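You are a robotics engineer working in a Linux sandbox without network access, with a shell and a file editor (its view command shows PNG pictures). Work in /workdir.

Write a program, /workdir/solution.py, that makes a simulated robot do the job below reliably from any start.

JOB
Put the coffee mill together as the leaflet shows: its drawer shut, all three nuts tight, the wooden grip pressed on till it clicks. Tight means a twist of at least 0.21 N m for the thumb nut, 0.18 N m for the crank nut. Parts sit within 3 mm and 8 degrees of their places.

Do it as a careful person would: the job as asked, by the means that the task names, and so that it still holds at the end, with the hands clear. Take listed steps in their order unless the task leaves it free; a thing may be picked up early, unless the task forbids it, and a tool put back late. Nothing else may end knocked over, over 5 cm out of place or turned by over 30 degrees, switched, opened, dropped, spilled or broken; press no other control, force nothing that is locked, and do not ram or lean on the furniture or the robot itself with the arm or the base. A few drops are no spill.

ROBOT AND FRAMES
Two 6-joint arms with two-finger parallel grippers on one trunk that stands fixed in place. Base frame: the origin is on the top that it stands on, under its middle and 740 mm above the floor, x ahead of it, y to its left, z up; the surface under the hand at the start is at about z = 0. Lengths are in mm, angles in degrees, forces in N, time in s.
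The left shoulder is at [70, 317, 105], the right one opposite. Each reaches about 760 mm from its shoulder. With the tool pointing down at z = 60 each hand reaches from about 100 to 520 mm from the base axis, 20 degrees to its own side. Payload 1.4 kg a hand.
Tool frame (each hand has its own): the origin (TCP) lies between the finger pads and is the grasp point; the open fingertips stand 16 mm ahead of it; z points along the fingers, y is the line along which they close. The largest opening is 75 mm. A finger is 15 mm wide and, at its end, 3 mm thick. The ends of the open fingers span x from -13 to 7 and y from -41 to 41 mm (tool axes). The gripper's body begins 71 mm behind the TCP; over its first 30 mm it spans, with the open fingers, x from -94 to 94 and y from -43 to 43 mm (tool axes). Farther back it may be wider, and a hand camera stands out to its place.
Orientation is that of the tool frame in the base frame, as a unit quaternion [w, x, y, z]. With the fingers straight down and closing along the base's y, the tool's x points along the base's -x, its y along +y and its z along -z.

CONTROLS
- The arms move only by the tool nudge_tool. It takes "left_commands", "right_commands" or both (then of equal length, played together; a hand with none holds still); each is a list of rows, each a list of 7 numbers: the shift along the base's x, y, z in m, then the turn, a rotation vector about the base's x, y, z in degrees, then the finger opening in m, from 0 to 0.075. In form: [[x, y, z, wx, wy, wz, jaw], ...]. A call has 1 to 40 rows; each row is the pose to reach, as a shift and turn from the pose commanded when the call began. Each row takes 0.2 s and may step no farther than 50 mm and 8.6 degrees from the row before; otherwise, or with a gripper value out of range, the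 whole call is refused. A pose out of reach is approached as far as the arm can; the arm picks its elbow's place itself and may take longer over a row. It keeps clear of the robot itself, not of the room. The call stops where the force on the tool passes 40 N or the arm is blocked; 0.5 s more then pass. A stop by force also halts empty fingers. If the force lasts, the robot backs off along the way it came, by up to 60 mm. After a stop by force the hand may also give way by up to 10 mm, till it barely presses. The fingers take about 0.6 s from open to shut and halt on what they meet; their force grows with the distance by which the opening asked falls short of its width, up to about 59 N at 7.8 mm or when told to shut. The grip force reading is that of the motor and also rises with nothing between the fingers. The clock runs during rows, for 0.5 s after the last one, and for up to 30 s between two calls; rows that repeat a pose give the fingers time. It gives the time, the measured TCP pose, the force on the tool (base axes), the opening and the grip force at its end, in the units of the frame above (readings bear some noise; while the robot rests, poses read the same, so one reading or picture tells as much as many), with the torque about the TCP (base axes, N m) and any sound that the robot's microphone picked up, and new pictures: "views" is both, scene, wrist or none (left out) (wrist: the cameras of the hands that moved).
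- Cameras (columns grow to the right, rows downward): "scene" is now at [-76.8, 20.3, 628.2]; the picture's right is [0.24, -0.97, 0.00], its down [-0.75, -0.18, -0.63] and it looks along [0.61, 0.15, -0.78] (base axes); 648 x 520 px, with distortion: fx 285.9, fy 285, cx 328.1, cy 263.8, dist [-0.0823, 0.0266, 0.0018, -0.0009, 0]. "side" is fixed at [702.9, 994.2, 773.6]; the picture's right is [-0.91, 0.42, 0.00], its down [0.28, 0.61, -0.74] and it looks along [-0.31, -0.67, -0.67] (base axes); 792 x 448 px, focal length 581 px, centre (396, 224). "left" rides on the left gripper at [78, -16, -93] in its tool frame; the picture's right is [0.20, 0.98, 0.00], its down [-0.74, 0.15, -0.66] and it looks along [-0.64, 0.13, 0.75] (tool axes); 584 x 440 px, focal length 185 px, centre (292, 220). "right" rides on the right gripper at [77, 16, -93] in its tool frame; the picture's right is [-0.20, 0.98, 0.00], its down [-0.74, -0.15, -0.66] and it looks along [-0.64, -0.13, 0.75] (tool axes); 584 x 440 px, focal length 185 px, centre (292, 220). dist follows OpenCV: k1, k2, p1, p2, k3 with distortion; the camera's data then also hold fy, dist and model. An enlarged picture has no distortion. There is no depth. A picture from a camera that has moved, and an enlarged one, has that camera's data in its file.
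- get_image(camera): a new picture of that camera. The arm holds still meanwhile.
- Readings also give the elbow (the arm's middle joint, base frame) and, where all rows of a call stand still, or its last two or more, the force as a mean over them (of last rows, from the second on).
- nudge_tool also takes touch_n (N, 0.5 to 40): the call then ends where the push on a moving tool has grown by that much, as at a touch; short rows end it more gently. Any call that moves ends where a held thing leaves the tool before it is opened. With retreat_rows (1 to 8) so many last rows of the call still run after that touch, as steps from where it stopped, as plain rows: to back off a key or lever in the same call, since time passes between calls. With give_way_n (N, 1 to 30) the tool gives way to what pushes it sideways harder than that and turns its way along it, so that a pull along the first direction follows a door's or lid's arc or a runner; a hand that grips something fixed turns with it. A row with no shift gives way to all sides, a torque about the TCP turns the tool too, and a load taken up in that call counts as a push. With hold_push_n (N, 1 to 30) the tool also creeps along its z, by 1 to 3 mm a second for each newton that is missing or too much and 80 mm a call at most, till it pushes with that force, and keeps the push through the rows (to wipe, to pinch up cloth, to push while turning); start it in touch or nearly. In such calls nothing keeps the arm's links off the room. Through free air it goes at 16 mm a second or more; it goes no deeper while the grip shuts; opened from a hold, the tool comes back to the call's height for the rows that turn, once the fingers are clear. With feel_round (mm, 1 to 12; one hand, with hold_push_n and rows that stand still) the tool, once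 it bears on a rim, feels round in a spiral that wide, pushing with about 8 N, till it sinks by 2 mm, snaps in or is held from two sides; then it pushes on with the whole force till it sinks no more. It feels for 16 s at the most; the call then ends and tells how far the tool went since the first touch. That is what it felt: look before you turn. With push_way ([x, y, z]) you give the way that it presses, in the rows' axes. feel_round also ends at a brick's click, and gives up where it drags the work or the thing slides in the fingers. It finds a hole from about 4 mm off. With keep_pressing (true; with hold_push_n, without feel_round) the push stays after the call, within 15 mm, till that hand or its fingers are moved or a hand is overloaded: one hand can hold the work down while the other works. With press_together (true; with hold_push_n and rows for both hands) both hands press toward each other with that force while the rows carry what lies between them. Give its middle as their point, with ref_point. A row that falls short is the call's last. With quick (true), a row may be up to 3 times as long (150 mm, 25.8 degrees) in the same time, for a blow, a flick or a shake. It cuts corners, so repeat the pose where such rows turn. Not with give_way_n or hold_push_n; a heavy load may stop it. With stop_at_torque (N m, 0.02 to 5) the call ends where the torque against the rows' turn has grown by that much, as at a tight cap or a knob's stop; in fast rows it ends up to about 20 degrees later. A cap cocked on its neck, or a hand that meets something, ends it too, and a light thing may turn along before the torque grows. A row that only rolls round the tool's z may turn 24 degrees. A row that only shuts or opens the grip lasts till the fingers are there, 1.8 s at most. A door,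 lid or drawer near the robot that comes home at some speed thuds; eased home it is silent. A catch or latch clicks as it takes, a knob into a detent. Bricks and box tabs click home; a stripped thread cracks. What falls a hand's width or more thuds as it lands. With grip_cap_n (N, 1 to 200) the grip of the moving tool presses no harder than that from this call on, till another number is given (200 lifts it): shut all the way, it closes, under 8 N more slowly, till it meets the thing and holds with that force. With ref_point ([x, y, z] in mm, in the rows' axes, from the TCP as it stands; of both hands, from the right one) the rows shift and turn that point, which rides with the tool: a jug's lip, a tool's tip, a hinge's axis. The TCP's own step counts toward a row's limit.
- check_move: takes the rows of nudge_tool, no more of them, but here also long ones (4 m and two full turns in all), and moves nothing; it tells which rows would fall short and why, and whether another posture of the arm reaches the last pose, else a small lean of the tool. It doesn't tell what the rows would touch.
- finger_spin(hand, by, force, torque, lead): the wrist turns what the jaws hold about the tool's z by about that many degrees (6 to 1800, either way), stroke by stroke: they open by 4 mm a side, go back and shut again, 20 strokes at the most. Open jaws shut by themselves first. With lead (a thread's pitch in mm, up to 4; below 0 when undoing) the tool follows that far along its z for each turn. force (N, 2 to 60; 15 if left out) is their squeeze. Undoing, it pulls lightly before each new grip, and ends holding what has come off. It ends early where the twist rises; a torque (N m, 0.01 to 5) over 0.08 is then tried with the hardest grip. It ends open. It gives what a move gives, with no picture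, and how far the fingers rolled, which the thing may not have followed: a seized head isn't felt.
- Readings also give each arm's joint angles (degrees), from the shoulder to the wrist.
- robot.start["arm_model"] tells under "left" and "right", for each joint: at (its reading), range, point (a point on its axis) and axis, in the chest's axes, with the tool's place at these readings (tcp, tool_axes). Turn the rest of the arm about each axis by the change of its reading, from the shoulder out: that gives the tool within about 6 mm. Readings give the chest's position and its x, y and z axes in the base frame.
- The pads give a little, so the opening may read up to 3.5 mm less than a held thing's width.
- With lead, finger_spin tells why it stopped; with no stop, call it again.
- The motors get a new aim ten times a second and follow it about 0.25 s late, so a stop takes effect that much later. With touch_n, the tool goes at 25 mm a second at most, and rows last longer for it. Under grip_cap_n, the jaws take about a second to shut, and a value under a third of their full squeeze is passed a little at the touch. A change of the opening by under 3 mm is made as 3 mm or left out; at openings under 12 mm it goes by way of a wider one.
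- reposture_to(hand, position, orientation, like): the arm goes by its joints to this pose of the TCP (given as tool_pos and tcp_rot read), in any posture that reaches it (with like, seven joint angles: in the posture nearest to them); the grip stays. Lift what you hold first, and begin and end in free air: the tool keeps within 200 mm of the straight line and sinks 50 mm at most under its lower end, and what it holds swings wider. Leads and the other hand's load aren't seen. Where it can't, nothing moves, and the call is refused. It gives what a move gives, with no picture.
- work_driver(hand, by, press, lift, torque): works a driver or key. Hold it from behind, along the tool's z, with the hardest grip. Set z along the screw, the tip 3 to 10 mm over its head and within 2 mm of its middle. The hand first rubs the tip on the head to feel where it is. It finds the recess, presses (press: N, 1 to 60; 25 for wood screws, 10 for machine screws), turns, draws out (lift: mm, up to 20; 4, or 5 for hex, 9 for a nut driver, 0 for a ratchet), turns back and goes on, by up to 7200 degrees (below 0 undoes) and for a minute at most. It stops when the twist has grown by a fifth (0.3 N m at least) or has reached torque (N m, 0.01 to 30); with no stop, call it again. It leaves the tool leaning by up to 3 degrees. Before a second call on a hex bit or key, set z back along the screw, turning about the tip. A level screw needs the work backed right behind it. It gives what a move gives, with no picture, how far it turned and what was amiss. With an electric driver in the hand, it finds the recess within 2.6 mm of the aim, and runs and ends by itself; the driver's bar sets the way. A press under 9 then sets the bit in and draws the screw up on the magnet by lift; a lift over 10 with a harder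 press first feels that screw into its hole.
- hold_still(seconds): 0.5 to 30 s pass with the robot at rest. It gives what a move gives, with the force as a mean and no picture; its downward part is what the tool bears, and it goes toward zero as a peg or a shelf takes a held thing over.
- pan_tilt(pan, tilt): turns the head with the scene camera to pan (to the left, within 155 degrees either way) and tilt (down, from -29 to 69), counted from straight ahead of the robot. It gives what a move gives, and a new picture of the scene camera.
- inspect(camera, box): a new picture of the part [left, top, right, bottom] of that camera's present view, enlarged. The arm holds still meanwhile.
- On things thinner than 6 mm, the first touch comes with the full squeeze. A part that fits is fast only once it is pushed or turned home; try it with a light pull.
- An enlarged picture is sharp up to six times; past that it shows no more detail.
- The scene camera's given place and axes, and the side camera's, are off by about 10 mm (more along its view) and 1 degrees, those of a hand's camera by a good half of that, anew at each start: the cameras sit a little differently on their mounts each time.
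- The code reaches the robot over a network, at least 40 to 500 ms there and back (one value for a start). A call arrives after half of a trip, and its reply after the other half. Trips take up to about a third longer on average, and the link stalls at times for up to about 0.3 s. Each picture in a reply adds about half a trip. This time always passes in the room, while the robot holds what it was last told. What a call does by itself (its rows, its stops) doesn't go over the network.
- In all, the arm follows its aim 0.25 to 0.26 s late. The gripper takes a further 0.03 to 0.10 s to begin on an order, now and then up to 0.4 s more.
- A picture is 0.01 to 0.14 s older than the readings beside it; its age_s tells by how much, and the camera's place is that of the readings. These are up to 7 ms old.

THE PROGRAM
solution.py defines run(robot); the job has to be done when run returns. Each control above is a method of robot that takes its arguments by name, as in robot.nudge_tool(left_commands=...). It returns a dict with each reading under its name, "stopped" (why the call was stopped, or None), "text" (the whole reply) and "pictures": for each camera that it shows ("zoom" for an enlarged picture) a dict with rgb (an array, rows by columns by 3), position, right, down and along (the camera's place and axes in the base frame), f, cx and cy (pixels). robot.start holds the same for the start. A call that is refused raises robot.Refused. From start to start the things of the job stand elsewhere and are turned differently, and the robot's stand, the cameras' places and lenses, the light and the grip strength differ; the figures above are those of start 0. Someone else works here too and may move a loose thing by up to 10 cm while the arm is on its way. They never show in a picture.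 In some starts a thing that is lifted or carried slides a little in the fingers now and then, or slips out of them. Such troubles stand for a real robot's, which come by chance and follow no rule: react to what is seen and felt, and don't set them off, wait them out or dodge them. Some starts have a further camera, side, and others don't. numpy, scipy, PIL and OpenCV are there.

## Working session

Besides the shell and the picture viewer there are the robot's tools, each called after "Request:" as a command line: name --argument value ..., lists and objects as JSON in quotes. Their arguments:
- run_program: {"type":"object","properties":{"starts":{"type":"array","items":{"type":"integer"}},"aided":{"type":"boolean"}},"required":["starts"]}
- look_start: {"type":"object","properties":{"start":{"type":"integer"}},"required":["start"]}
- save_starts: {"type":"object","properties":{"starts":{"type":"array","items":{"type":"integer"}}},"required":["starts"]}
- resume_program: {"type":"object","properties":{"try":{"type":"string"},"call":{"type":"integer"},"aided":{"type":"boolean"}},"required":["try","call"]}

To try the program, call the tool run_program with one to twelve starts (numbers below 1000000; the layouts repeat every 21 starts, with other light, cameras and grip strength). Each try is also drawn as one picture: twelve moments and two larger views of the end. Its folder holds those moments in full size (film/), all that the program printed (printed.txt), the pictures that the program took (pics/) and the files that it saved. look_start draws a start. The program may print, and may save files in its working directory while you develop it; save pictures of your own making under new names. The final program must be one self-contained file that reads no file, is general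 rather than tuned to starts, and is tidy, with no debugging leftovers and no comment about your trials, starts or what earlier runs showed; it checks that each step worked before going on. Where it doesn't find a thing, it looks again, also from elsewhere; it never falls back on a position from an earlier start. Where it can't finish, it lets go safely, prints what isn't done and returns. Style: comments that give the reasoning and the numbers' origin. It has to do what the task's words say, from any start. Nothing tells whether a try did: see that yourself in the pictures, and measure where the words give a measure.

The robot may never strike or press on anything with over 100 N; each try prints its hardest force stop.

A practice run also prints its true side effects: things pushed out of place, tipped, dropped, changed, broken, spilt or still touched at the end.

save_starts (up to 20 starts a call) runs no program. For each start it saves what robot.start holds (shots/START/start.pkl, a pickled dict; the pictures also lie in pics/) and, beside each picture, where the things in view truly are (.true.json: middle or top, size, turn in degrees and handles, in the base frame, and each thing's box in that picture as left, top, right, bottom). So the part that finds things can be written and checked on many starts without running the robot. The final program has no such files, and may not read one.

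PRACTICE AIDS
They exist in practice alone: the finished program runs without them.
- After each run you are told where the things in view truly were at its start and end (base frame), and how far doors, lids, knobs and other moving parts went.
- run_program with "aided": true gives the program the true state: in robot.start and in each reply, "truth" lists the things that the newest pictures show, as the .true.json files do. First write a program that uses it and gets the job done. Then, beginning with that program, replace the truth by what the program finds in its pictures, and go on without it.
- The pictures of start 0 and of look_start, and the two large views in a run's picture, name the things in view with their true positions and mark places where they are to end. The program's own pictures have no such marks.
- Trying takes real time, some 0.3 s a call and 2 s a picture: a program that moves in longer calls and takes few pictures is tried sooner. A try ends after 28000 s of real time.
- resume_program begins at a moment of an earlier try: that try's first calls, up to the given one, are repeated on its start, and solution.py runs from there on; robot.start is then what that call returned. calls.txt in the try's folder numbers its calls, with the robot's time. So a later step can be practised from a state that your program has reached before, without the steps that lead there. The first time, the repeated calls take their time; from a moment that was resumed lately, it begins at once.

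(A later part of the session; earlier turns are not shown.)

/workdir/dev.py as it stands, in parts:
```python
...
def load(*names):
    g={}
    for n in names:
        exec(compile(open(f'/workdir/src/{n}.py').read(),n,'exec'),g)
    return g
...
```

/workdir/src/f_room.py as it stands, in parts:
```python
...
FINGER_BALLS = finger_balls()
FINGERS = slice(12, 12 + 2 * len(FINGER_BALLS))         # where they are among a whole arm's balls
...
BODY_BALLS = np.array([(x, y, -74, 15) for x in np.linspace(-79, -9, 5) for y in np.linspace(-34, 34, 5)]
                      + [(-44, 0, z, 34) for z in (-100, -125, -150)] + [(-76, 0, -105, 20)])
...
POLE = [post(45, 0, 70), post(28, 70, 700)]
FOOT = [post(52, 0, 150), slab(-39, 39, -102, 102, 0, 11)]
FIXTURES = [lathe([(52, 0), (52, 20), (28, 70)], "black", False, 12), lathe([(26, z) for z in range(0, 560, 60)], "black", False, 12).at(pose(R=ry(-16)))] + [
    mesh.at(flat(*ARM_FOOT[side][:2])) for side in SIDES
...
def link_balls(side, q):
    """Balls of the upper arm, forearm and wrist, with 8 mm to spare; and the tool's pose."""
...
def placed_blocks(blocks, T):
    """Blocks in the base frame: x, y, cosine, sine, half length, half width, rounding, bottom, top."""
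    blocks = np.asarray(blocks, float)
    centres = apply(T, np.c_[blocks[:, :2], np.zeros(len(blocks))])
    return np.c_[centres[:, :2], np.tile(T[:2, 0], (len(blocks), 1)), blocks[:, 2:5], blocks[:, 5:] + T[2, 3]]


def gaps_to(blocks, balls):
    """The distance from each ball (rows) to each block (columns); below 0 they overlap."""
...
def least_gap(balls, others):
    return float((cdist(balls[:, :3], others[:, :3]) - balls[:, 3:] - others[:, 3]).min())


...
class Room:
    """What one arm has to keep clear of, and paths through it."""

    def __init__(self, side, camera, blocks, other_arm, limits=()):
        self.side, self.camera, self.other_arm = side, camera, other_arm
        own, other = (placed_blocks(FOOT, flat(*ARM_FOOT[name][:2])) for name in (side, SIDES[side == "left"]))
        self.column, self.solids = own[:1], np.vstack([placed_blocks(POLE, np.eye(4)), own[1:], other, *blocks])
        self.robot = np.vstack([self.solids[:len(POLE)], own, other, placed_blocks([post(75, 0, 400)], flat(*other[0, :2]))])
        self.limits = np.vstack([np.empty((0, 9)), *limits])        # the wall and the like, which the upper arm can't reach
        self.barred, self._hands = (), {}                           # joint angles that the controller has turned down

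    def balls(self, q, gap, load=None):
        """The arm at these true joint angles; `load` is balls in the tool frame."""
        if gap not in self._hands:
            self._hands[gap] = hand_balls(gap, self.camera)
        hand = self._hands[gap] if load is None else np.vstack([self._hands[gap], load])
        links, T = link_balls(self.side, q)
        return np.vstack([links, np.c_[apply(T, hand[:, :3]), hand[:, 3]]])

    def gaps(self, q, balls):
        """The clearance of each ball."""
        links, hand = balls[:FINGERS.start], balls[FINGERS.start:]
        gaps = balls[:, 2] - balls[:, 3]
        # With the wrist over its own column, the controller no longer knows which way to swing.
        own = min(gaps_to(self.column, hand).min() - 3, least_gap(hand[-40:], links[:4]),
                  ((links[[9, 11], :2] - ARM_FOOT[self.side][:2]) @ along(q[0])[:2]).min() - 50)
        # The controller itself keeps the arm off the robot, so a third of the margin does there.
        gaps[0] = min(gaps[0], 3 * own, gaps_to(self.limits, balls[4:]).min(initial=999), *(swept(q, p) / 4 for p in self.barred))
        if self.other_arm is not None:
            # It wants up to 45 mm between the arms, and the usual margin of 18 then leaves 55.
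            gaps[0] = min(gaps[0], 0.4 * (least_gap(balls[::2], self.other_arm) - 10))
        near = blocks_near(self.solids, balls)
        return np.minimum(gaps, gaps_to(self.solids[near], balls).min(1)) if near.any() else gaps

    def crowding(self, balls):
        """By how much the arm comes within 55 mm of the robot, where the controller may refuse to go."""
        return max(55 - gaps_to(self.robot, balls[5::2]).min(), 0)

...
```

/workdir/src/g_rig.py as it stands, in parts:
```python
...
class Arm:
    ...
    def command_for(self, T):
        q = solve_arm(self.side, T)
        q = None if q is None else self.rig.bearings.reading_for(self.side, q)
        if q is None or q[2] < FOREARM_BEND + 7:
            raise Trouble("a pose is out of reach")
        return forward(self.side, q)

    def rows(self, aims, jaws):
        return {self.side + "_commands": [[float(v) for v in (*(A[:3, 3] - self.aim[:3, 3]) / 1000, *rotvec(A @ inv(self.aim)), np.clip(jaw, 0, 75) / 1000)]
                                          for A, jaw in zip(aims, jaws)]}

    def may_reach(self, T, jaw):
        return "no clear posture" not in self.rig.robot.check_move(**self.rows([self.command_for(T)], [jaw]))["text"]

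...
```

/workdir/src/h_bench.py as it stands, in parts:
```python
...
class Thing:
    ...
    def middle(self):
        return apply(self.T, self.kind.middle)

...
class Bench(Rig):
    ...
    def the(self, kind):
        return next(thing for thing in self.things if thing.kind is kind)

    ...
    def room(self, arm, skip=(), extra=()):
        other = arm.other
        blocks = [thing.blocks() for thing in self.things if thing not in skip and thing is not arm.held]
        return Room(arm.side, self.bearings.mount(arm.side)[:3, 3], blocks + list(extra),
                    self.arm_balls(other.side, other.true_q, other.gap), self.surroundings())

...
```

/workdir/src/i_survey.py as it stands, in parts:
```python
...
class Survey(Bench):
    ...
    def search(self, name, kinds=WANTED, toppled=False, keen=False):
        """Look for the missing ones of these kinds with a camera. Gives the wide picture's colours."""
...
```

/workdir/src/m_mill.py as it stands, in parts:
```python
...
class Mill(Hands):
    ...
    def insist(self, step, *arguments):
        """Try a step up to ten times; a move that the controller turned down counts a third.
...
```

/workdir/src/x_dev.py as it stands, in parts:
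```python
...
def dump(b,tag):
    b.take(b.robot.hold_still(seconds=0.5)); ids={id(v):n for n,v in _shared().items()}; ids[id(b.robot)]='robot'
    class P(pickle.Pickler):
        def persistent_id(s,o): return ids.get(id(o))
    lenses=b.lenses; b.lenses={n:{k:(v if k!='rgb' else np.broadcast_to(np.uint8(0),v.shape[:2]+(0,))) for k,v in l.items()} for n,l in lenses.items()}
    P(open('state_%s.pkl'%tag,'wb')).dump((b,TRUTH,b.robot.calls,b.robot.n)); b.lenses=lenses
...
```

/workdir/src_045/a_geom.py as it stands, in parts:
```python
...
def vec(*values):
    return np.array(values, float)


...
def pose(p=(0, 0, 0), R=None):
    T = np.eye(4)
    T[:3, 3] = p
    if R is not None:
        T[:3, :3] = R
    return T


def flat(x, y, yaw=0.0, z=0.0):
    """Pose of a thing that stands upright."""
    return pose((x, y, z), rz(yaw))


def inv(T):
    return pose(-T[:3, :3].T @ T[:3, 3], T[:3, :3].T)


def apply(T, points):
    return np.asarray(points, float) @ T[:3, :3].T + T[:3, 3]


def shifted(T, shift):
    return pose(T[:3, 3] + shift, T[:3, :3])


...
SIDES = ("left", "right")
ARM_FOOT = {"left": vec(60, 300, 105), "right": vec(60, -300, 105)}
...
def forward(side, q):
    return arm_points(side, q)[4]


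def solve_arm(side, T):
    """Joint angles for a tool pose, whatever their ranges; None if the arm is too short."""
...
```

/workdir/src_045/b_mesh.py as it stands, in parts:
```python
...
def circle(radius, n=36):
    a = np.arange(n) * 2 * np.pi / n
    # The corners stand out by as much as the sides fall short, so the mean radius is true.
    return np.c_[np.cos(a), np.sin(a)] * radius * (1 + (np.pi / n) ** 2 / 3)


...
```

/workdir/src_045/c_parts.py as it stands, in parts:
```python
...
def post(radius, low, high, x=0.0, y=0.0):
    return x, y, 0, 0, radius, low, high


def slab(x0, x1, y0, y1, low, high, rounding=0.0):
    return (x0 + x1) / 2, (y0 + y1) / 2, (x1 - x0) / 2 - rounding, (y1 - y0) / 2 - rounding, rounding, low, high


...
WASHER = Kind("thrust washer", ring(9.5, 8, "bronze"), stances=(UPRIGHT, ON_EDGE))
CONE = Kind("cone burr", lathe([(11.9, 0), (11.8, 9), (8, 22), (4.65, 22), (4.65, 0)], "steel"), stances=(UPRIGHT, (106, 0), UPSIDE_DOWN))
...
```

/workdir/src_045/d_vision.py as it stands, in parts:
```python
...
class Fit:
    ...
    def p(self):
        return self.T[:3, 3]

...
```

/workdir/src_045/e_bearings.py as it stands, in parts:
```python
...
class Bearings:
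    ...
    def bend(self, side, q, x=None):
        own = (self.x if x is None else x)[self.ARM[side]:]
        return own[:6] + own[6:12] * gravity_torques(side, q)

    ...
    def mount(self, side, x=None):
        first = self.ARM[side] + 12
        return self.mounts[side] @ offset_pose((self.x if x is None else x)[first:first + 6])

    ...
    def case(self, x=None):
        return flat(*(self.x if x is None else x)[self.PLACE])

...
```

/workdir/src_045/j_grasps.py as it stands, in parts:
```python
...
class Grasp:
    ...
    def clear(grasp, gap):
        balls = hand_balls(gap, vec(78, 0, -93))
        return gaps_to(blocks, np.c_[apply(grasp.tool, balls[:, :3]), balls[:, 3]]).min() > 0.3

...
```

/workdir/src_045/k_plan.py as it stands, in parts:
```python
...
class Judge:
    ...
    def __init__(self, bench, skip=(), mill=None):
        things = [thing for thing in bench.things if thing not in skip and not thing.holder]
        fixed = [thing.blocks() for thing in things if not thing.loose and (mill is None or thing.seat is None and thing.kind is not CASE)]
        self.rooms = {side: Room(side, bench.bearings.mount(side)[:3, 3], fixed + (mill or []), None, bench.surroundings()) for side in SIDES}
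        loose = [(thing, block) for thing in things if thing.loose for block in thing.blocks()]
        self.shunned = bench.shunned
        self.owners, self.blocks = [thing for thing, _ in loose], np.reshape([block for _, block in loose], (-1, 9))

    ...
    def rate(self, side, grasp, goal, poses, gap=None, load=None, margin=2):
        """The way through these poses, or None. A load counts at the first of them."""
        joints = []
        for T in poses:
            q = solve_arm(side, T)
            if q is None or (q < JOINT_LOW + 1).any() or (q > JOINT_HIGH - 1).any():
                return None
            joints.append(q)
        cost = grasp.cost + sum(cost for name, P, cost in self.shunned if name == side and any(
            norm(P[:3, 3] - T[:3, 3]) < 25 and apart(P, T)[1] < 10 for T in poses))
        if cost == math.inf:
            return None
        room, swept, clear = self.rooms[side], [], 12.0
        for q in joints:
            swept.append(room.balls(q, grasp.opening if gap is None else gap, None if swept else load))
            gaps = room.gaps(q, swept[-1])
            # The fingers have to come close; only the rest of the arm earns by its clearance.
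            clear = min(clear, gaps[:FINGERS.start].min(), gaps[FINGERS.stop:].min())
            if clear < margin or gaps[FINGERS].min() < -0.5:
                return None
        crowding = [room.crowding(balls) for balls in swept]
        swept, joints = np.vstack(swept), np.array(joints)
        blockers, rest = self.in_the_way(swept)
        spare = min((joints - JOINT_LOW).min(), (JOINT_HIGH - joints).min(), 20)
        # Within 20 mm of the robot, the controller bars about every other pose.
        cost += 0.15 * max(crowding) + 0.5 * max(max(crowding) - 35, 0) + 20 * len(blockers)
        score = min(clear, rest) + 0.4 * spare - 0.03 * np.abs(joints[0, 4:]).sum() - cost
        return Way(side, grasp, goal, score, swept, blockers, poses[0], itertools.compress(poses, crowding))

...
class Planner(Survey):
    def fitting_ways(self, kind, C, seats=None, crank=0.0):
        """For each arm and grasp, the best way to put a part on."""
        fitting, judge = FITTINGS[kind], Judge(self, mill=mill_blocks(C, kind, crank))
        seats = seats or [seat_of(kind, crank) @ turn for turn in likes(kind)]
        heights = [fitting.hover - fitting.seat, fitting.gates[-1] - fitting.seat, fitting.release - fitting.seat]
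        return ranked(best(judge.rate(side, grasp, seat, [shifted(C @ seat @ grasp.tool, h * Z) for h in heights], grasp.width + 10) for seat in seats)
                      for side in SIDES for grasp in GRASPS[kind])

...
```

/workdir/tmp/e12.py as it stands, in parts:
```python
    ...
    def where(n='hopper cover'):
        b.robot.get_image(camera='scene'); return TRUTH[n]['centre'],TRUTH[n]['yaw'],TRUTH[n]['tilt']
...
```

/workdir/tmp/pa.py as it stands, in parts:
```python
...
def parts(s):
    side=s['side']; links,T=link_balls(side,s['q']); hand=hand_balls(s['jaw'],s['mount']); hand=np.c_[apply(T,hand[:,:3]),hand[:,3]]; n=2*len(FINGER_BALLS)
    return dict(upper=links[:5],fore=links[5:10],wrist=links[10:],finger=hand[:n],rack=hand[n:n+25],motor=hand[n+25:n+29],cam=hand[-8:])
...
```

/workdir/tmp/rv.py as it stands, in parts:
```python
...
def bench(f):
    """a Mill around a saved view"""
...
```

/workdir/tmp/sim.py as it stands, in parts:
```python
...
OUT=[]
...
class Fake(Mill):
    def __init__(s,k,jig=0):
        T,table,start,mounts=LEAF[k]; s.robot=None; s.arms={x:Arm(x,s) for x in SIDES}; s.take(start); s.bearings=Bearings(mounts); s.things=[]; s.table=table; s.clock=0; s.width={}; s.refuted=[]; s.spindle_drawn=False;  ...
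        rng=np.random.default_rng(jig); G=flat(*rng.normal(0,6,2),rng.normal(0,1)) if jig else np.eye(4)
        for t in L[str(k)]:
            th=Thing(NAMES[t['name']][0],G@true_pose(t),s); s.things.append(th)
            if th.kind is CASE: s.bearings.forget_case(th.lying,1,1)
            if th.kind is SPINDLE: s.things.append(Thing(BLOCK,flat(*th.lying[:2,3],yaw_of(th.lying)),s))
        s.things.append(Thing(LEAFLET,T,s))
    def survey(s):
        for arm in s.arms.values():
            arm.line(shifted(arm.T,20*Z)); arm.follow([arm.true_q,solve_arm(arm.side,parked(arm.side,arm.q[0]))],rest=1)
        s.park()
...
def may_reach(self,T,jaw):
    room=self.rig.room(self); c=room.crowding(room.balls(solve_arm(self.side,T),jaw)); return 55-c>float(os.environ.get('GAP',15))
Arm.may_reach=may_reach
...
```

```bash
cd /workdir && cat > tmp/pb.py <<'EOF'
from tmp.fake import *
S,F=pickle.load(open('tmp/pa.pkl','rb'))
import cv2
ims=[]
for own in (True,False):
  for mode in (0,1):
    im=np.full((560,420,3),255,np.uint8)
    def px(x,y): return (int(120+x*1.2),int(540-y*1.2))
    if mode==0: cv2.circle(im,px(60,300),int(52*1.2),(0,0,0),1); cv2.rectangle(im,px(21,198),px(99,402),(0,0,0),1); cv2.circle(im,px(0,0),int(45*1.2),(0,0,0),1)
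    else: cv2.rectangle(im,px(0,0),px(52,150),(0,0,0),1)
    for s in S:
        if s['lab']=='bad': continue
        T=forward(s['side'],s['q']); p=T[:3,3]; sg=np.sign(ARM_FOOT[s['side']][1])
        if (p[1]*sg>0)!=own: continue
        c=(0,160,0) if s['lab']=='ok' else (0,0,255) if 'body' in s['why'] else (255,0,0)
        if mode==0:
            if p[2]<70: cv2.circle(im,px(p[0],abs(p[1])),2,c,-1)
        else: cv2.circle(im,px(np.hypot(p[0]-60,abs(p[1])-300),p[2]),2,c,-1)
    ims.append(im)
cv2.imwrite('tmp/a.png',np.hstack(ims))
EOF
./py tmp/pb.py
```

```text
(no output)
```

View /workdir/tmp/a.png

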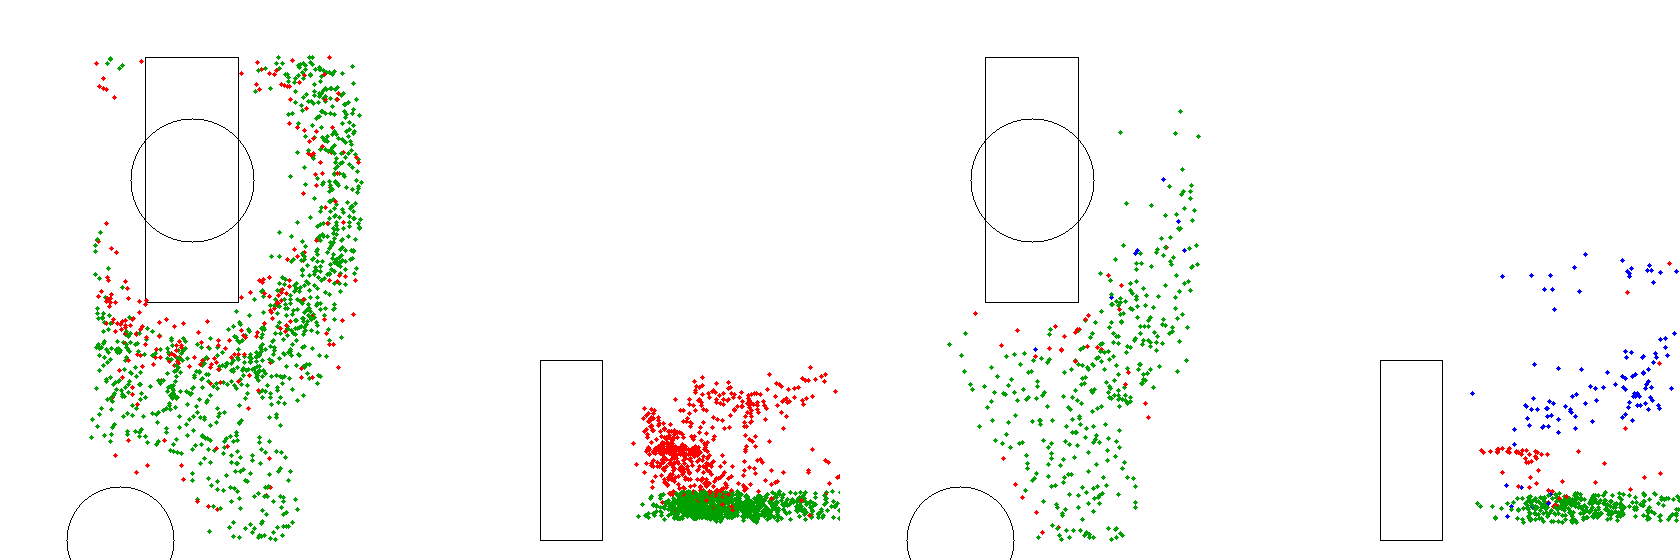

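```bash
cd /workdir && cat > tmp/pc.py <<'EOF'
from tmp.fake import *
from scipy.optimize import least_squares
np.set_printoptions(precision=1,suppress=True,linewidth=200)
S,F=pickle.load(open('tmp/pa.pkl','rb'))
S=[s for s in S if s['lab']=='ok' or 'body' in s['why'] and (s['lab']=='bad' or 0.02<s['share']<0.99)]
T=np.array([forward(s['side'],s['q']) for s in S]); LK=np.array([link_balls(s['side'],s['q'])[0] for s in S]); jaw=np.array([s['jaw'] for s in S],float)
sg=np.array([1 if s['side']=='left' else -1 for s in S]); lab=np.array([s['lab'] for s in S])
def body(P,b):
    x,y,z=P[...,0],np.abs(P[...,1]),P[...,2]
    def cyl(r,z,R,top): a=r-R; c=z-top; return np.hypot(np.maximum(a,0),np.maximum(c,0))+np.minimum(np.maximum(a,c),0)
    col=cyl(np.hypot(x-60,y-300),z,b[0],b[1])
    u,v,w=np.abs(x-60)-37,np.abs(y-300)-b[2],z-b[3]
    pl=np.sqrt(np.maximum(u,0)**2+np.maximum(v,0)**2+np.maximum(w,0)**2)+np.minimum(np.maximum(np.maximum(u,v),w),0)
    po=np.hypot(x-b[5]-b[6]*z/100,y)-b[4]; ba=cyl(np.hypot(x,y),z,b[7],b[8])
    return np.stack([col,pl,po,ba],-1)
def model(p,K,full=False):
    b=p[:9]; H=p[11:].reshape(K,4)
    c=np.repeat(H[None,:,:3],len(S),0); c=np.concatenate([c,c*(1,-1,1)],1)
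    P=np.einsum('nij,nkj->nki',T[:,:3,:3],c)+T[:,None,:3,3]
    g=body(P,b)-np.r_[H[:,3],H[:,3]][None,:,None]
    gl=body(LK[:,5:,:3],b)-np.r_[[p[9]]*5,[p[10]]*2][None,:,None]
    G=np.concatenate([g,gl],1)
    return G if full else G.min((1,2))
def res(p,K,p0):
    m=model(p,K); r=np.where(lab=='ok',np.minimum(m,0),np.where(lab=='bad',np.maximum(m,0),m))
    return np.r_[r,(p-p0)*0.03]
best=None; rng=np.random.default_rng(int(sys.argv[2])); K=int(sys.argv[1])
for trial in range(3):
    H=np.array([(0,20,0,25),(-30,25,-60,30),(-70,25,-75,25),(-44,0,-130,40),(78,0,-93,22),(40,25,-75,20),(0,25,-30,25),(-40,20,-90,30)][:K],float)+rng.normal(0,8,(K,4))
    p0=np.r_[52,120,101,10,28,0,-10,45,50,40,40,H.ravel()]
    r=least_squares(res,p0,args=(K,p0),loss='soft_l1',f_scale=2,max_nfev=40)
    if best is None or r.cost<best.cost: best=r
p=best.x; m=model(p,K); print('cost',best.cost,p[:11]); print(p[11:].reshape(K,4))
e=m[lab=='edge']; print('edge',np.percentile(e,[2,10,25,50,75,90,98]),'ok wrong',(m[lab=='ok']<0).mean().round(3),np.sort(m[lab=='ok'])[:5],'bad wrong',(m[lab=='bad']>0).mean().round(3),np.sort(m[lab=='bad'])[-8:])
G=model(p,K,True)[lab=='edge']; i=G.reshape(len(G),-1).argmin(1); import collections; print(sorted(collections.Counter(zip((i//4).tolist(),(i%4).tolist())).items()))
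for j in (0,35,50): print(j,np.median(m[(lab=='edge')&(jaw==j)]).round(1),end='; ')
pickle.dump(p,open('tmp/pc%d.pkl'%K,'wb'))
EOF
(./py tmp/pc.py 5 0 > tmp/o1.txt &  ./py tmp/pc.py 8 1 > tmp/o2.txt; wait); cat tmp/o1.txt tmp/o2.txt
```

```text
cost 5383.771067429836 [ 67.2 137.5 113.4  67.   27.2  25.  -27.8  58.6  55.4  84.2  39.3]
[[  -1.    20.6    1.2    6.8]
 [  -1.1   36.2  -43.6    4.8]
 [ -83.3   37.6  -74.5   14.3]
 [ -16.5  -34.6  -92.1   17. ]
 [ 107.4   18.2 -107.    -8.7]]
edge [-15.1  -6.8  -2.5   0.3   3.3   7.7  15.5] ok wrong 0.115 [-21.9 -21.9 -20.1 -17.8 -16.2] bad wrong 0.194 [ 7.8  8.1  9.8 11.6 11.7 14.3 16.7 25.7]
[((0, 0), 6), ((0, 1), 100), ((0, 3), 11), ((1, 0), 50), ((1, 1), 9), ((2, 0), 11), ((2, 1), 4), ((2, 2), 10), ((2, 3), 1), ((3, 0), 27), ((4, 0), 27), ((4, 1), 7), ((4, 2), 1), ((4, 3), 6), ((5, 0), 11), ((5, 1), 87), ((5, 3), 4), ((6, 0), 62), ((6, 1), 12), ((7, 0), 22), ((7, 1), 8), ((7, 2), 4), ((8, 0), 33), ((9, 0), 15), ((9, 1), 2), ((9, 2), 1), ((14, 2), 39)]
0 -3.6; 35 -0.3; 50 2.5; cost 4893.770989966426 [ 67.  138.4 114.4  66.7  29.7  24.3 -28.7  59.5  53.7  83.4  38.7]
[[   0.4   20.7    3.4    5.2]
 [  -0.1   36.8  -42.8    2.6]
 [ -84.3   29.9  -74.1   14.6]
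 [  11.4  -64.  -102.8  -19.9]
 [ 105.7  -16.1 -109.2   -7. ]
 [  14.1   50.5  -62.   -10.2]
 [ -40.3   27.8  -27.7    1.1]
 [ -30.2   50.6  -70.7    0.5]]
edge [-14.2  -6.3  -2.5   0.5   3.    7.4  14.5] ok wrong 0.113 [-21.5 -21.2 -19.4 -17.4 -17.1] bad wrong 0.149 [ 7.6  7.8  9.8 10.5 10.8 14.8 17.1 25.3]
[((0, 0), 6), ((0, 1), 86), ((0, 3), 11), ((1, 0), 37), ((1, 1), 5), ((2, 0), 6), ((2, 1), 1), ((2, 2), 11), ((3, 0), 2), ((4, 0), 23), ((4, 1), 4), ((4, 2), 1), ((5, 0), 26), ((6, 1), 20), ((7, 0), 22), ((8, 0), 11), ((8, 1), 82), ((8, 3), 4), ((9, 0), 43), ((9, 1), 11), ((10, 0), 11), ((10, 1), 8), ((10, 2), 3), ((11, 0), 6), ((12, 0), 20), ((12, 1), 4), ((12, 2), 1), ((12, 3), 6), ((13, 0), 27), ((14, 1), 15), ((15, 0), 19), ((20, 2), 38)]
0 -3.8; 35 0.1; 50 2.7; 
```

```bash
cd /workdir && cat > tmp/pd.py <<'EOF'
from tmp.fake import *
from scipy.optimize import least_squares
np.set_printoptions(precision=1,suppress=True,linewidth=200)
S,F=pickle.load(open('tmp/pa.pkl','rb'))
S=[s for s in S if s['lab']=='ok' or 'body' in s['why'] and (s['lab']=='bad' or 0.02<s['share']<0.99)]
lab=np.array([s['lab'] for s in S]); jaw=np.array([s['jaw'] for s in S])
B=np.array([Room(s['side'],s['mount'],[],None).balls(s['q'],s['jaw']) for s in S]); n=2*len(FINGER_BALLS)
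grp=np.r_[[0]*5,[1]*5,[2]*2,[3]*n,[4]*25,[5]*4,[6]*8]; names='upper fore wrist finger rack motor cam'.split()
B=B[:,5:]; grp=grp[5:]
def blocks(b):
    out=[]
    for y in (300,-300): out+=[[60,y,1,0,0,0,b[0],-50,b[1]],[60+b[9],y,1,0,b[2],b[3],0,-50,b[4]]]
    out+=[[0,0,1,0,0,0,b[5],-50,b[6]]]+[[b[8]*z/100+b[10],0,1,0,0,0,b[7],z-50,z+50] for z in (100,200,300,400,500)]
    return np.array(out)
def model(p,full=False):
    off=np.r_[0,p[11],p[12],0,p[13],p[14],p[15]][grp]
    G=gaps_to(blocks(p),B.reshape(-1,4)).reshape(len(B),len(grp),-1)-off[None,:,None]-p[16]
    return G if full else G.min((1,2))
def res(p,p0):
    m=model(p); r=np.where(lab=='ok',np.minimum(m,0),np.where(lab=='bad',np.maximum(m,0),m)); return np.r_[r,(p-p0)*0.03]
p0=np.r_[50,130,37,101,55,45,45,26,-25,0,10,0,0,0,0,0,12.]
p=least_squares(res,p0,args=(p0,),loss='soft_l1',f_scale=2,max_nfev=25).x; m=model(p); print(p)
e=m[lab=='edge']; print('edge',np.percentile(e,[2,10,25,50,75,90,98]),'ok wrong',(m[lab=='ok']<0).mean().round(3),np.sort(m[lab=='ok'])[:8],'bad wrong',(m[lab=='bad']>0).mean().round(3),np.sort(m[lab=='bad'])[-8:])
G=model(p,True)[lab=='edge']; i=G.reshape(len(G),-1).argmin(1); import collections; d=collections.defaultdict(list)
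for k,x in zip(i,e): d[names[grp[k//G.shape[2]]],['col','box','col','box','base'][k%10] if k%10<5 else 'pole'].append(x)
for k,v in sorted(d.items()): print(k,len(v),np.percentile(v,[10,50,90]))
for j in (0,35,50): print(j,np.median(m[(lab=='edge')&(jaw==j)]).round(1),end='; ')
for lo in range(-15,15,3): k=(lab!='edge')&(m>lo)&(m<=lo+3); print(lo,'%d/%d'%((lab[k]=='ok').sum(),k.sum()),end='; ')
EOF
time ./py tmp/pd.py
```

```text
[ 48.1 115.8  20.8  96.2  42.8  38.6  39.5  10.9 -30.4  -0.1  16.5  40.7  -0.   -4.8   9.3  -6.2  18.5]
edge [-7.6 -3.7 -1.7  0.2  2.3  4.7  9.1] ok wrong 0.069 [-11.5  -9.3  -8.1  -8.   -7.1  -6.9  -6.2  -6. ] bad wrong 0.076 [3.7 4.6 6.2 6.2 6.3 7.3 8.7 9.8]
('cam', 'base') 7 [1.1 3.6 5.8]
('cam', 'box') 13 [-6.3 -4.2  0.5]
('cam', 'col') 44 [-3.9  0.9  8.1]
('cam', 'pole') 1 [-7.1 -7.1 -7.1]
('finger', 'base') 16 [-2.6 -0.9  0.9]
('finger', 'box') 245 [-2.8  0.2  4.9]
('finger', 'col') 166 [-3.9  0.4  2.5]
('finger', 'pole') 13 [-4.4  3.4 10. ]
('fore', 'pole') 36 [-8.8  0.5 10.5]
('motor', 'pole') 1 [-0.2 -0.2 -0.2]
('rack', 'box') 1 [1.7 1.7 1.7]
('rack', 'col') 26 [-3.7 -0.5  3.8]
('rack', 'pole') 1 [6.8 6.8 6.8]
0 -0.4; 35 0.1; 50 0.6; -15 0/32; -12 2/65; -9 6/75; -6 18/104; -3 63/129; 0 69/103; 3 111/114; 6 95/100; 9 131/132; 12 118/118; 
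real	0m40.812s
user	0m35.703s
sys	0m5.090s
```

```bash
cd /workdir && sed -n '281,296p' runs/046_start169/replies.txt | sed -E "s/out of reach, approached as far as the arm can: //; s/\"(left|right) joints allow[^\"]*\"//" | cut -c1-330; cat >> tmp/pa.py <<'EOF'
    for s,f in zip(S,F):
        if s['lab']=='edge' and 'other' in s['why'] and 0.02<s['share']<.99 and s['row']>6:
            k=min((k for k in f if k[1]=='xupper'),key=f.get); T=forward(s['side'],s['q']); xl=link_balls(SIDES[s['side']=='left'],s['other'])[0]
            p=parts(s); g=[least_gap(np.vstack(list(p.values())),xl[i:i+1]) for i in range(12)]
            print(k[0],round(f[k]),round(s['other'][0]),int(np.argmin(g)),round(min(g)),end=' | ')
EOF
./py tmp/pa.py | tail -1 | cut -c1-1500; sed -n '/def bend/,/def tool/p' src/e_bearings.py
```

```text
#281 373.9 [600] nudge_tool [5] [] ('left', [133.6, -44.9, 50.5], [1.3, 1.4, -1.5], 51.0, 0.1, [76.3, 24.9, 0.0, 90.6, 60.4, 90.1, 14.0])
#282 379.2 [606] nudge_tool [15] [] ('left', [261.1, 254.6, 286.0], [0.2, -0.5, 2.9], 51.0, 0.1, [12.3, -37.4, 0.0, 101.3, 67.0, 89.6, 0.4])
#283 379.2 [607] check_move [1] ["right hand would fall short: row 1 (row 1: the arm would meet the robot's body; short by 6.0 mm and 1.0 degrees; another posture of the arm reaches the last pose)"] False
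#284 379.2 [607] check_move [1] ['right hand would fall short: row 1 (row 1: the arm would meet the other arm; short by 26.0 mm and 6.0 degrees; another posture of the arm reaches the last pose)'] False
#285 386.2 [613] nudge_tool [31] ['right hand row 29 (row 29: the arm would meet the other arm; short by 22.0 mm and 0.0 degrees)', ] ('right', [149.8, 228.9, 72.7], [2.1, 3.9, -0.2], 33.6, 0.2, [71.8, 42.5, 0.0, 64.8, 46.2, 49.3, -59.6])
#286 387.5 [614] nudge_tool [3] [] ('right', [146.1, 203.6, 92.6], [1.1, 4.4, 0.6], 33.6, 0.0, [71.3, 35.6, 0.0, 71.6, 46.7, 49.3, -60.0])
#287 388.4 [615] nudge_tool [1] [] ('left', [261.1, 254.6, 285.9], [0.1, 0.3, 1.6], 51.0, 0.1, [12.3, -37.4, 0.0, 101.3, 67.0, 89.5, 0.4])
#288 389.3 [615] nudge_tool [1] [] ('right', [146.7, 203.5, 92.5], [1.2, 2.5, -1.2], 33.6, 0.1, [71.2, 35.6, 0.0, 71.6, 46.7, 49.3, -60.1])
#289 389.3 [616] inspect ['scene', 4] [] None
#290 389.3 [618] inspect ['scene', 4] [] None
#291 389.3 [621] check_move [1] ['every row is in reach'] False
#292 389.3 [621] check_move [1] ['right hand would fall short: row 1 (row 1: the arm would meet the other arm; short by 39.0 mm and 6.0 degrees; no clear posture reaches the last pose from here; it does with the tool turned by [10.0, -4.0, -11.0] degrees about the base axes)'] False
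#293 399.1 [630] nudge_tool [23] [] ('right', [250.5, -274.0, 274.5], [0.8, -0.1, 2.0], 33.6, 0.0, [6.8, -37.4, 0.0, 101.5, 71.0, 88.9, 0.1])
#294 399.1 [630] check_move [1] ["left hand would fall short: row 1 (row 1: the arm would meet the robot's body; short by 3.0 mm and 1.0 degrees; another posture of the arm reaches the last pose)"] False
#295 399.1 [631] check_move [1] ['every row is in reach'] False
#296 399.1 [631] check_move [1] ["left hand would fall short: row 1 (row 1: the arm would meet the robot's body; short by 12.0 mm and 3.0 degrees; no clear posture reaches the last pose from here; it does with the tool turned by [-15.0, 0.0, -1.0] degrees about the base axes)"] False
rack 11 5 0 11 | rack 17 -5 0 17 | finger 19 -47 0 19 | rack 22 -47 0 22 | motor 2 48 1 2 | finger 59 10 0 59 | finger 82 10 11 55 | finger 26 -5 0 26 | finger 21 5 0 21 | rack 21 5 0 21 | finger 24 -5 0 24 | 
    def bend(self, side, q, x=None):
        own = (self.x if x is None else x)[self.ARM[side]:]
        return own[:6] + own[6:12] * gravity_torques(side, q)

    def tool(self, side, q, x=None):
```

```bash
cd /workdir && grep -n "Room(" src/*.py | cut -c1-170; cat > tmp/e1.py <<'EOF'
from tmp.ed import *
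sub('f_room','''FIXTURES = [''','''# The controller keeps the hand 18.5 mm from these; they are fitted to its answers, within some 4 mm.
GUARDED_POLE, GUARDED_FOOT, GUARDED_SHOULDER = [post(39, 0, 40)], [post(48, 0, 116), slab(-21, 21, -96, 96, 0, 43)], [post(46, 0, 195)]
FIXTURES = [''')
cut('f_room','    def __init__(self, side, camera, blocks','        self.limits =','''    def __init__(self, side, bearings, blocks, other_arm, limits=()):
        self.side, self.bearings, self.camera, self.other_arm = side, bearings, bearings.mount(side)[:3, 3], other_arm
        feet = [flat(*ARM_FOOT[name][:2]) for name in (side, SIDES[side == "left"])]
        own, other = (placed_blocks(FOOT, foot) for foot in feet)
        self.column, self.solids = own[:1], np.vstack([placed_blocks(POLE, np.eye(4)), own[1:], other, *blocks])
        self.robot = np.vstack([self.solids[:len(POLE)], own, other, placed_blocks([post(75, 0, 400)], feet[1])])
        self.guarded = np.vstack([placed_blocks(GUARDED_POLE, np.eye(4)), placed_blocks(GUARDED_FOOT, feet[0]),
                                  placed_blocks(GUARDED_FOOT + GUARDED_SHOULDER, feet[1])])
''')
sub('f_room','''own = min(gaps_to(self.column, hand).min() - 3, least_gap''','''own = min(gaps_to(self.column, hand).min() - 3, self.leeway(q, balls) + 4, least_gap''')
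sub('f_room','''    def crowding(self''','''    def leeway(self, q, balls):
        """How far the hand is from where the controller stops it, up to 30 mm. That goes by the readings."""
        hand = balls[FINGERS.start:FINGERS.stop + len(BODY_BALLS) + 8]
        if gaps_to(self.guarded, hand[::3]).min() > 60:
            return 30.0
        misread = forward(self.side, q - self.bearings.bend(self.side, q)) @ inv(forward(self.side, q))
        gaps = gaps_to(self.guarded, np.c_[apply(misread, hand[:, :3]), hand[:, 3]]).min(1) - 18.5
        return min(gaps[:2 * len(FINGER_BALLS)].min(), gaps.min() + 4, 30.0)        # the body's balls have room to spare

    def crowding(self''')
sub('h_bench','''return Room(arm.side, self.bearings.mount(arm.side)[:3, 3], blocks + list(extra),
                    self.arm_balls''','''return Room(arm.side, self.bearings, blocks + list(extra), self.arm_balls''')
sub('k_plan','Room(side, bench.bearings.mount(side)[:3, 3], fixed','Room(side, bench.bearings, fixed')
sub('k_plan','''        crowding = [room.crowding(balls) for balls in swept]
''','''        crowding, leeway = [room.crowding(balls) for balls in swept], min(map(room.leeway, joints, swept))
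''')
sub('k_plan','''        # Within 20 mm of the robot, the controller bars about every other pose.
        cost += 0.15 * max(crowding) + 0.5 * max(max(crowding) - 35, 0) + 20 * len(blockers)''','''        cost += 0.15 * max(crowding) + 1.5 * max(10 - leeway, 0) + 20 * len(blockers)''')
sub('g_rig','''        return "no clear posture" not in self.rig.robot.check_move(**self.rows([self.command_for(T)], [jaw]))["text"]''',
'''        """The straight way there may well be barred while the pose isn't; but not just before it."""
        text = self.rig.robot.check_move(**self.rows([self.command_for(T)], [jaw]))["text"]
        short = re.search(r"would meet[^;]*; short by ([\\d.]+)", text)
        return "no clear posture" not in text and not (short and float(short[1]) < 15)''')
s=open('tmp/sim.py').read()
s=s.replace("c=room.crowding(room.balls(solve_arm(self.side,T),jaw)); return 55-c>float(os.environ.get('GAP',15))","q=solve_arm(self.side,T); return room.leeway(q,room.balls(q,jaw))>float(os.environ.get('GAP',3))")
open('tmp/sim.py','w').write(s)
EOF
PYTHONPATH=. python3 tmp/e1.py; ./mk; cat > tmp/t7.py <<'EOF'
"""fetch one part from a given place, dry"""
from tmp.sim import *
import tmp.sim as S, builtins
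def trial(k,kind,xy=None,seed=0,T=None):
    S.OUT.clear(); b=Fake(k); b.survey(); t0=time.process_time(); rng=np.random.default_rng(seed)
    if seed:
        for s in SIDES: b.bearings.x[b.bearings.ARM[s]:][:6]=rng.normal(0,1,6)*(.4,.6,.6,1.5,1.5,2)
    t=b.the(kind)
    if xy is not None: t.lying=shifted(t.lying,np.r_[vec(*xy)-t.middle[:2],0])
    p=t.middle[:2].round()
    try: b.insist(b.fetch,kind,lambda:b.fitting_ways(kind,b.bearings.case())); r='OK'
    except Trouble as e: r='FAILED %s'%e
    txt=[o.strip() for o in S.OUT]; builtins.print(k,kind.name,p,r,'cpu %.0f'%(time.process_time()-t0),'troubles',sum('TROUBLE' in o for o in txt),[o[:75] for o in txt if 'TROUBLE' not in o][:5],flush=True)
if __name__=='__main__':
    for seed in range(5): trial(*((10,WASHER) if sys.argv[1]=='a' else (1,CONE)),seed=seed)
EOF
./py tmp/t7.py a > tmp/o1.txt & ./py tmp/t7.py b > tmp/o2.txt; wait; cat tmp/o1.txt tmp/o2.txt | cut -c1-420
```

```text
src/h_bench.py:108:        return Room(arm.side, self.bearings.mount(arm.side)[:3, 3], blocks + list(extra),
src/k_plan.py:33:        self.rooms = {side: Room(side, bench.bearings.mount(side)[:3, 3], fixed + (mill or []), None, bench.surroundings()) for side in SIDES}
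10 thrust washer [ 34. 183.] FAILED the thrust washer is out of reach cpu 117 troubles 37 ['RAKE thrust washer (left lean 30 sc 1 ) [ 34. 183.] [ 42.29 -15.39   0.  ]', 'RAKE thrust washer (left lean 10 sc 0 ) [ 34. 183.] [ 42.29 -15.39   0.  ]', 'RAKE thrust washer (left lean 30 sc -1 ) [ 34. 183.] [ 42.29 -15.39   0.  ]', 'take thrust washer (left lean 20 sc -12 ) [ 55.14 175.3 ]', 'take thrust washer (left lean 33
10 thrust washer [ 34. 183.] FAILED the thrust washer is out of reach cpu 33 troubles 14 ['RAKE thrust washer (left lean 50 sc -5 ) [ 34. 183.] [ 42.29 -15.39   0.  ]', 'RAKE thrust washer (left lean 30 sc -12 ) [ 34. 183.] [ 42.29 -15.39   0.  ', 'RAKE thrust washer (left lean 30 sc -13 ) [ 34. 183.] [ 42.29 -15.39   0.  ', 'RAKE thrust washer (left lean 30 sc -16 ) [ 34. 183.] [ 42.29 -15.39   0.  ']
10 thrust washer [ 34. 183.] FAILED the thrust washer is out of reach cpu 26 troubles 11 ['RAKE thrust washer (right lean 50 sc -3 ) [ 34. 183.] [-45.   0.   0.]']
10 thrust washer [ 34. 183.] FAILED the thrust washer is out of reach cpu 36 troubles 15 ['RAKE thrust washer (left lean 10 sc -3 ) [ 34. 183.] [ 42.29 -15.39   0.  ]', 'RAKE thrust washer (left lean 50 sc -9 ) [ 34. 183.] [ 42.29 -15.39   0.  ]', 'RAKE thrust washer (left lean 30 sc -9 ) [ 34. 183.] [ 42.29 -15.39   0.  ]', 'RAKE thrust washer (left lean 30 sc -10 ) [ 34. 183.] [ 42.29 -15.39   0.  ', 'RAKE thrust w
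10 thrust washer [ 34. 183.] OK cpu 31 troubles 14 ['take thrust washer (left lean 20 sc -16 ) [ 34. 183.]', 'take thrust washer (left lean 20 sc -18 ) [ 34. 183.]', 'take thrust washer (left lean 33 sc -27 ) [ 34. 183.]', 'take thrust washer (left lean 8 sc -4 ) [ 34. 183.]', 'take thrust washer (left lean 27 sc -9 ) [ 34. 183.]']
1 cone burr [138. 272.] OK cpu 9 troubles 2 ['take cone burr (left lean 13 sc -6 ) [138. 272.]', 'take cone burr (left lean 8 sc -9 ) [138. 272.]', 'take cone burr (left lean 23 sc -9 ) [138. 272.]', 'PUT DOWN cone burr [240. 550.]', 'take cone burr (left lean 35 sc 20 ) [240. 550.]']
1 cone burr [138. 272.] FAILED the cone burr is out of reach cpu 46 troubles 17 ['take cone burr (left lean 13 sc -19 ) [138. 272.]', 'take cone burr (left lean 23 sc -16 ) [138. 272.]', 'take wooden grip (left lean 80 sc 19 ) [240. 263.]', 'PUT DOWN wooden grip [303.39 513.39]', 'take cone burr (left lean 34 sc -7 ) [138. 272.]']
1 cone burr [138. 272.] OK cpu 39 troubles 10 ['take cone burr (right lean 48 sc -26 ) [138. 272.]', 'take grind ring (right lean 28 sc 20 ) [220. 180.]', 'PUT DOWN grind ring [140. 100.]', 'take cone burr (right lean 47 sc -12 ) [138. 272.]', 'RAKE cone burr (right lean 50 sc 8 ) [138. 272.] [22.5  38.97  0.  ]']
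1 cone burr [138. 272.] FAILED the cone burr is out of reach cpu 48 troubles 17 ['take cone burr (left lean 18 sc -15 ) [138. 272.]', 'take wooden grip (left lean 80 sc 19 ) [240. 263.]', 'PUT DOWN wooden grip [303.39 513.39]', 'take cone burr (left lean 34 sc -8 ) [138. 272.]', 'take cone burr (left lean 26 sc -18 ) [138. 272.]']
1 cone burr [138. 272.] OK cpu 2 troubles 0 ['take cone burr (left lean 20 sc 0 ) [138. 272.]', 'PUT DOWN cone burr [290. 500.]', 'take cone burr (left lean 35 sc 20 ) [290. 500.]']
```

```bash
cd /workdir && grep -n "^HOOKS" -B2 -A3 src/j_grasps.py | cut -c1-220; grep -n "^TIP_CORNERS\|^FINGER_TIP\|^FINGER =" -A2 src/*.py | cut -c1-220; grep -n "^WASHER\|^CONE\|^SLEEVE\|^LOCK_RING\|^GRIND_RING\|^THUMB_NUT\|^CRANK_NUT\|^GRIP =\|^BURR" -A1 src/c_parts.py | cut -c1-250; sed -n 107,125p src/j_grasps.py
```

```text
100-SQUEEZES = [Grasp(48, pose((CRANK_THROW, 0, 26), tool_rot(facing, 90) @ rz(roll)) @ pose((3, 0, -3)), opening=75) for facing in ROUND for roll in (-90, 90)]
101-# Holes by which a thing out of reach can be raked in: their middles and radii.
102:HOOKS = {kind: [((0, 0, kind.height), 4.8)] for kind in (WASHER, THUMB_NUT, COVER, GRIND_RING, LOCK_RING)}
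103:HOOKS.update({BURR: [((0, 0, BURR.height), 13.9)], CRANK: [((0, 0, 13.6), 4)], HOPPER: [((x, 0, 5.2), 4.9) for x in (-STUD_OUT, STUD_OUT)],
104-              DRAWER: [((0, y, 35.4), 20) for y in (24, 48, 72)]})
105-
106-
src/c_parts.py:145:FINGER = np.array([(-60, 11.8, 7.2, -88, 3.5, 26), (-50, 11.8, 7.2, -63.8, 2.95, 21.7), (-28, 11.9, 7.4, -44, 1.75, 12.5),
src/c_parts.py-146-                   (-11.9, 8, 5.7, -29.7, 0.75, 7.55), (2.4, 10.5, 5.7, -17.3, 0.1, 5), (15.3, 5.4, 5.4, -5.5, 0.1, 2.85)])
src/c_parts.py:147:FINGER_TIP = vec(0, 0, 15.3)
src/c_parts.py:148:TIP_CORNERS = np.array([(x, y, FINGER_TIP[2]) for x in (-5.5, 5.4) for y in (-2.9, 2.9)])       # of the shut fingers
src/c_parts.py-149-
src/c_parts.py-150-
118:BURR = Kind("outer burr", loft([level(polygon(35.4, 6), 0), level(polygon(35.4, 6), 21), level(circle(13.9), 21), level(circle(14.1), 0)], "steel", True),
119-            period=60, stances=(UPRIGHT, ON_SIDE))
--
121:WASHER = Kind("thrust washer", ring(9.5, 8, "bronze"), stances=(UPRIGHT, ON_EDGE))
122:CONE = Kind("cone burr", lathe([(11.9, 0), (11.8, 9), (8, 22), (4.65, 22), (4.65, 0)], "steel"), stances=(UPRIGHT, (106, 0), UPSIDE_DOWN))
123:SLEEVE = Kind("sleeve", ring(9, 27, "white"), stances=(UPRIGHT, ON_EDGE))
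124-HOPPER = Kind("hopper", hopper_mesh(), [post(29, 0, 58.5), slab(-75, 75, -15, 15, 0, 5.2, 15)], 180, stances=(UPRIGHT, ON_SIDE, (180, 90)))
125:THUMB_NUT = Kind("thumb nut", lathe([(8, 0), (8, 4.8), (14.4, 4.8), (14.4, 13.8), (4.4, 13.8), (4.4, 0)], ["brass"] + ["black"] * 4 + ["brass"]),
126-                 margin=50, stances=(UPRIGHT, ON_EDGE, UPSIDE_DOWN))
--
128:GRIND_RING = Kind("grind ring", ring(18.5, 12, "brass"), stances=(UPRIGHT, ON_EDGE))
129:LOCK_RING = Kind("lock ring", ring(13, 8, "blue"), stances=(UPRIGHT, ON_EDGE))
130-CRANK = Kind("crank arm", crank_mesh(), [post(12, 0, 14), slab(0, CRANK_THROW, -7, 7, 0, 10), post(11, 0, 10, CRANK_THROW), post(4, 10, 28, CRANK_THROW)],
--
132:CRANK_NUT = Kind("crank nut", lathe([(3.3, 10), (3.3, 0.5), (13.7, 0.5), (13.7, 13), (12.95, 14.3), (10.2, 17.3), (7, 19.1), (2, 20)], ["black"] + ["steel"] * 6, False),
133-                 margin=60, stances=(UPRIGHT, ON_EDGE, UPSIDE_DOWN))
134:GRIP = Kind("wooden grip", lathe([(4, 10), (4.5, 0), (12, 0), (12, 20.1), (13.9, 26), (12.9, 33), (6.8, 38)], ["black"] + ["beech"] * 2 + ["oak"] * 3, False),
135-            stances=((85.5, 0), UPRIGHT, UPSIDE_DOWN))
def askew_grasps(kind):
    """A last resort for putting a part elsewhere: each grasp, turned a little about its pads in every
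    way. The lower finger is lifted off the table, and the higher one must still bear on the part."""
    stance, grasps = kind.stances[0], []
    for grasp, tilt, lean, turn in itertools.product(GRASPS[kind] + SHIFTS.get(kind, []), (0, -6, 6, -12, 12), (0, -6, 6), (0, 7)):
        T = stance @ grasp.tool
        T = turned(T, tilt * np.cross(T[:3, 1], Z) + lean * T[:3, 1] + turn * Z, apply(T, FINGER_TIP))
        lowest, slope = apply(T, TIP_CORNERS * (1, 0, 1))[:, 2].min(), abs(T[2, 1])
        lift = max(1.2 + slope * (grasp.width / 2 + 8) - lowest, 0)
        if lowest + lift + slope * grasp.width / 2 < apply(stance, kind.mesh.points)[:, 2].max() - 3:
            grasps.append(Grasp(grasp.width, inv(stance) @ shifted(T, lift * Z), grasp.cost + (abs(tilt) + abs(lean)) / 6, grasp.width + 10))
    return clear_of(kind, grasps) if len(kind.blocks) > 1 else grasps


def set_down(kind, grasp):
    """The pose in which a part is put on the table from this grasp. It is tipped out of its usual stance no
    farther than the hand needs, and only where it falls back into that stance or stays in another one."""
    usual, options = kind.stances[0], []
    if grasp.put is not None:
```

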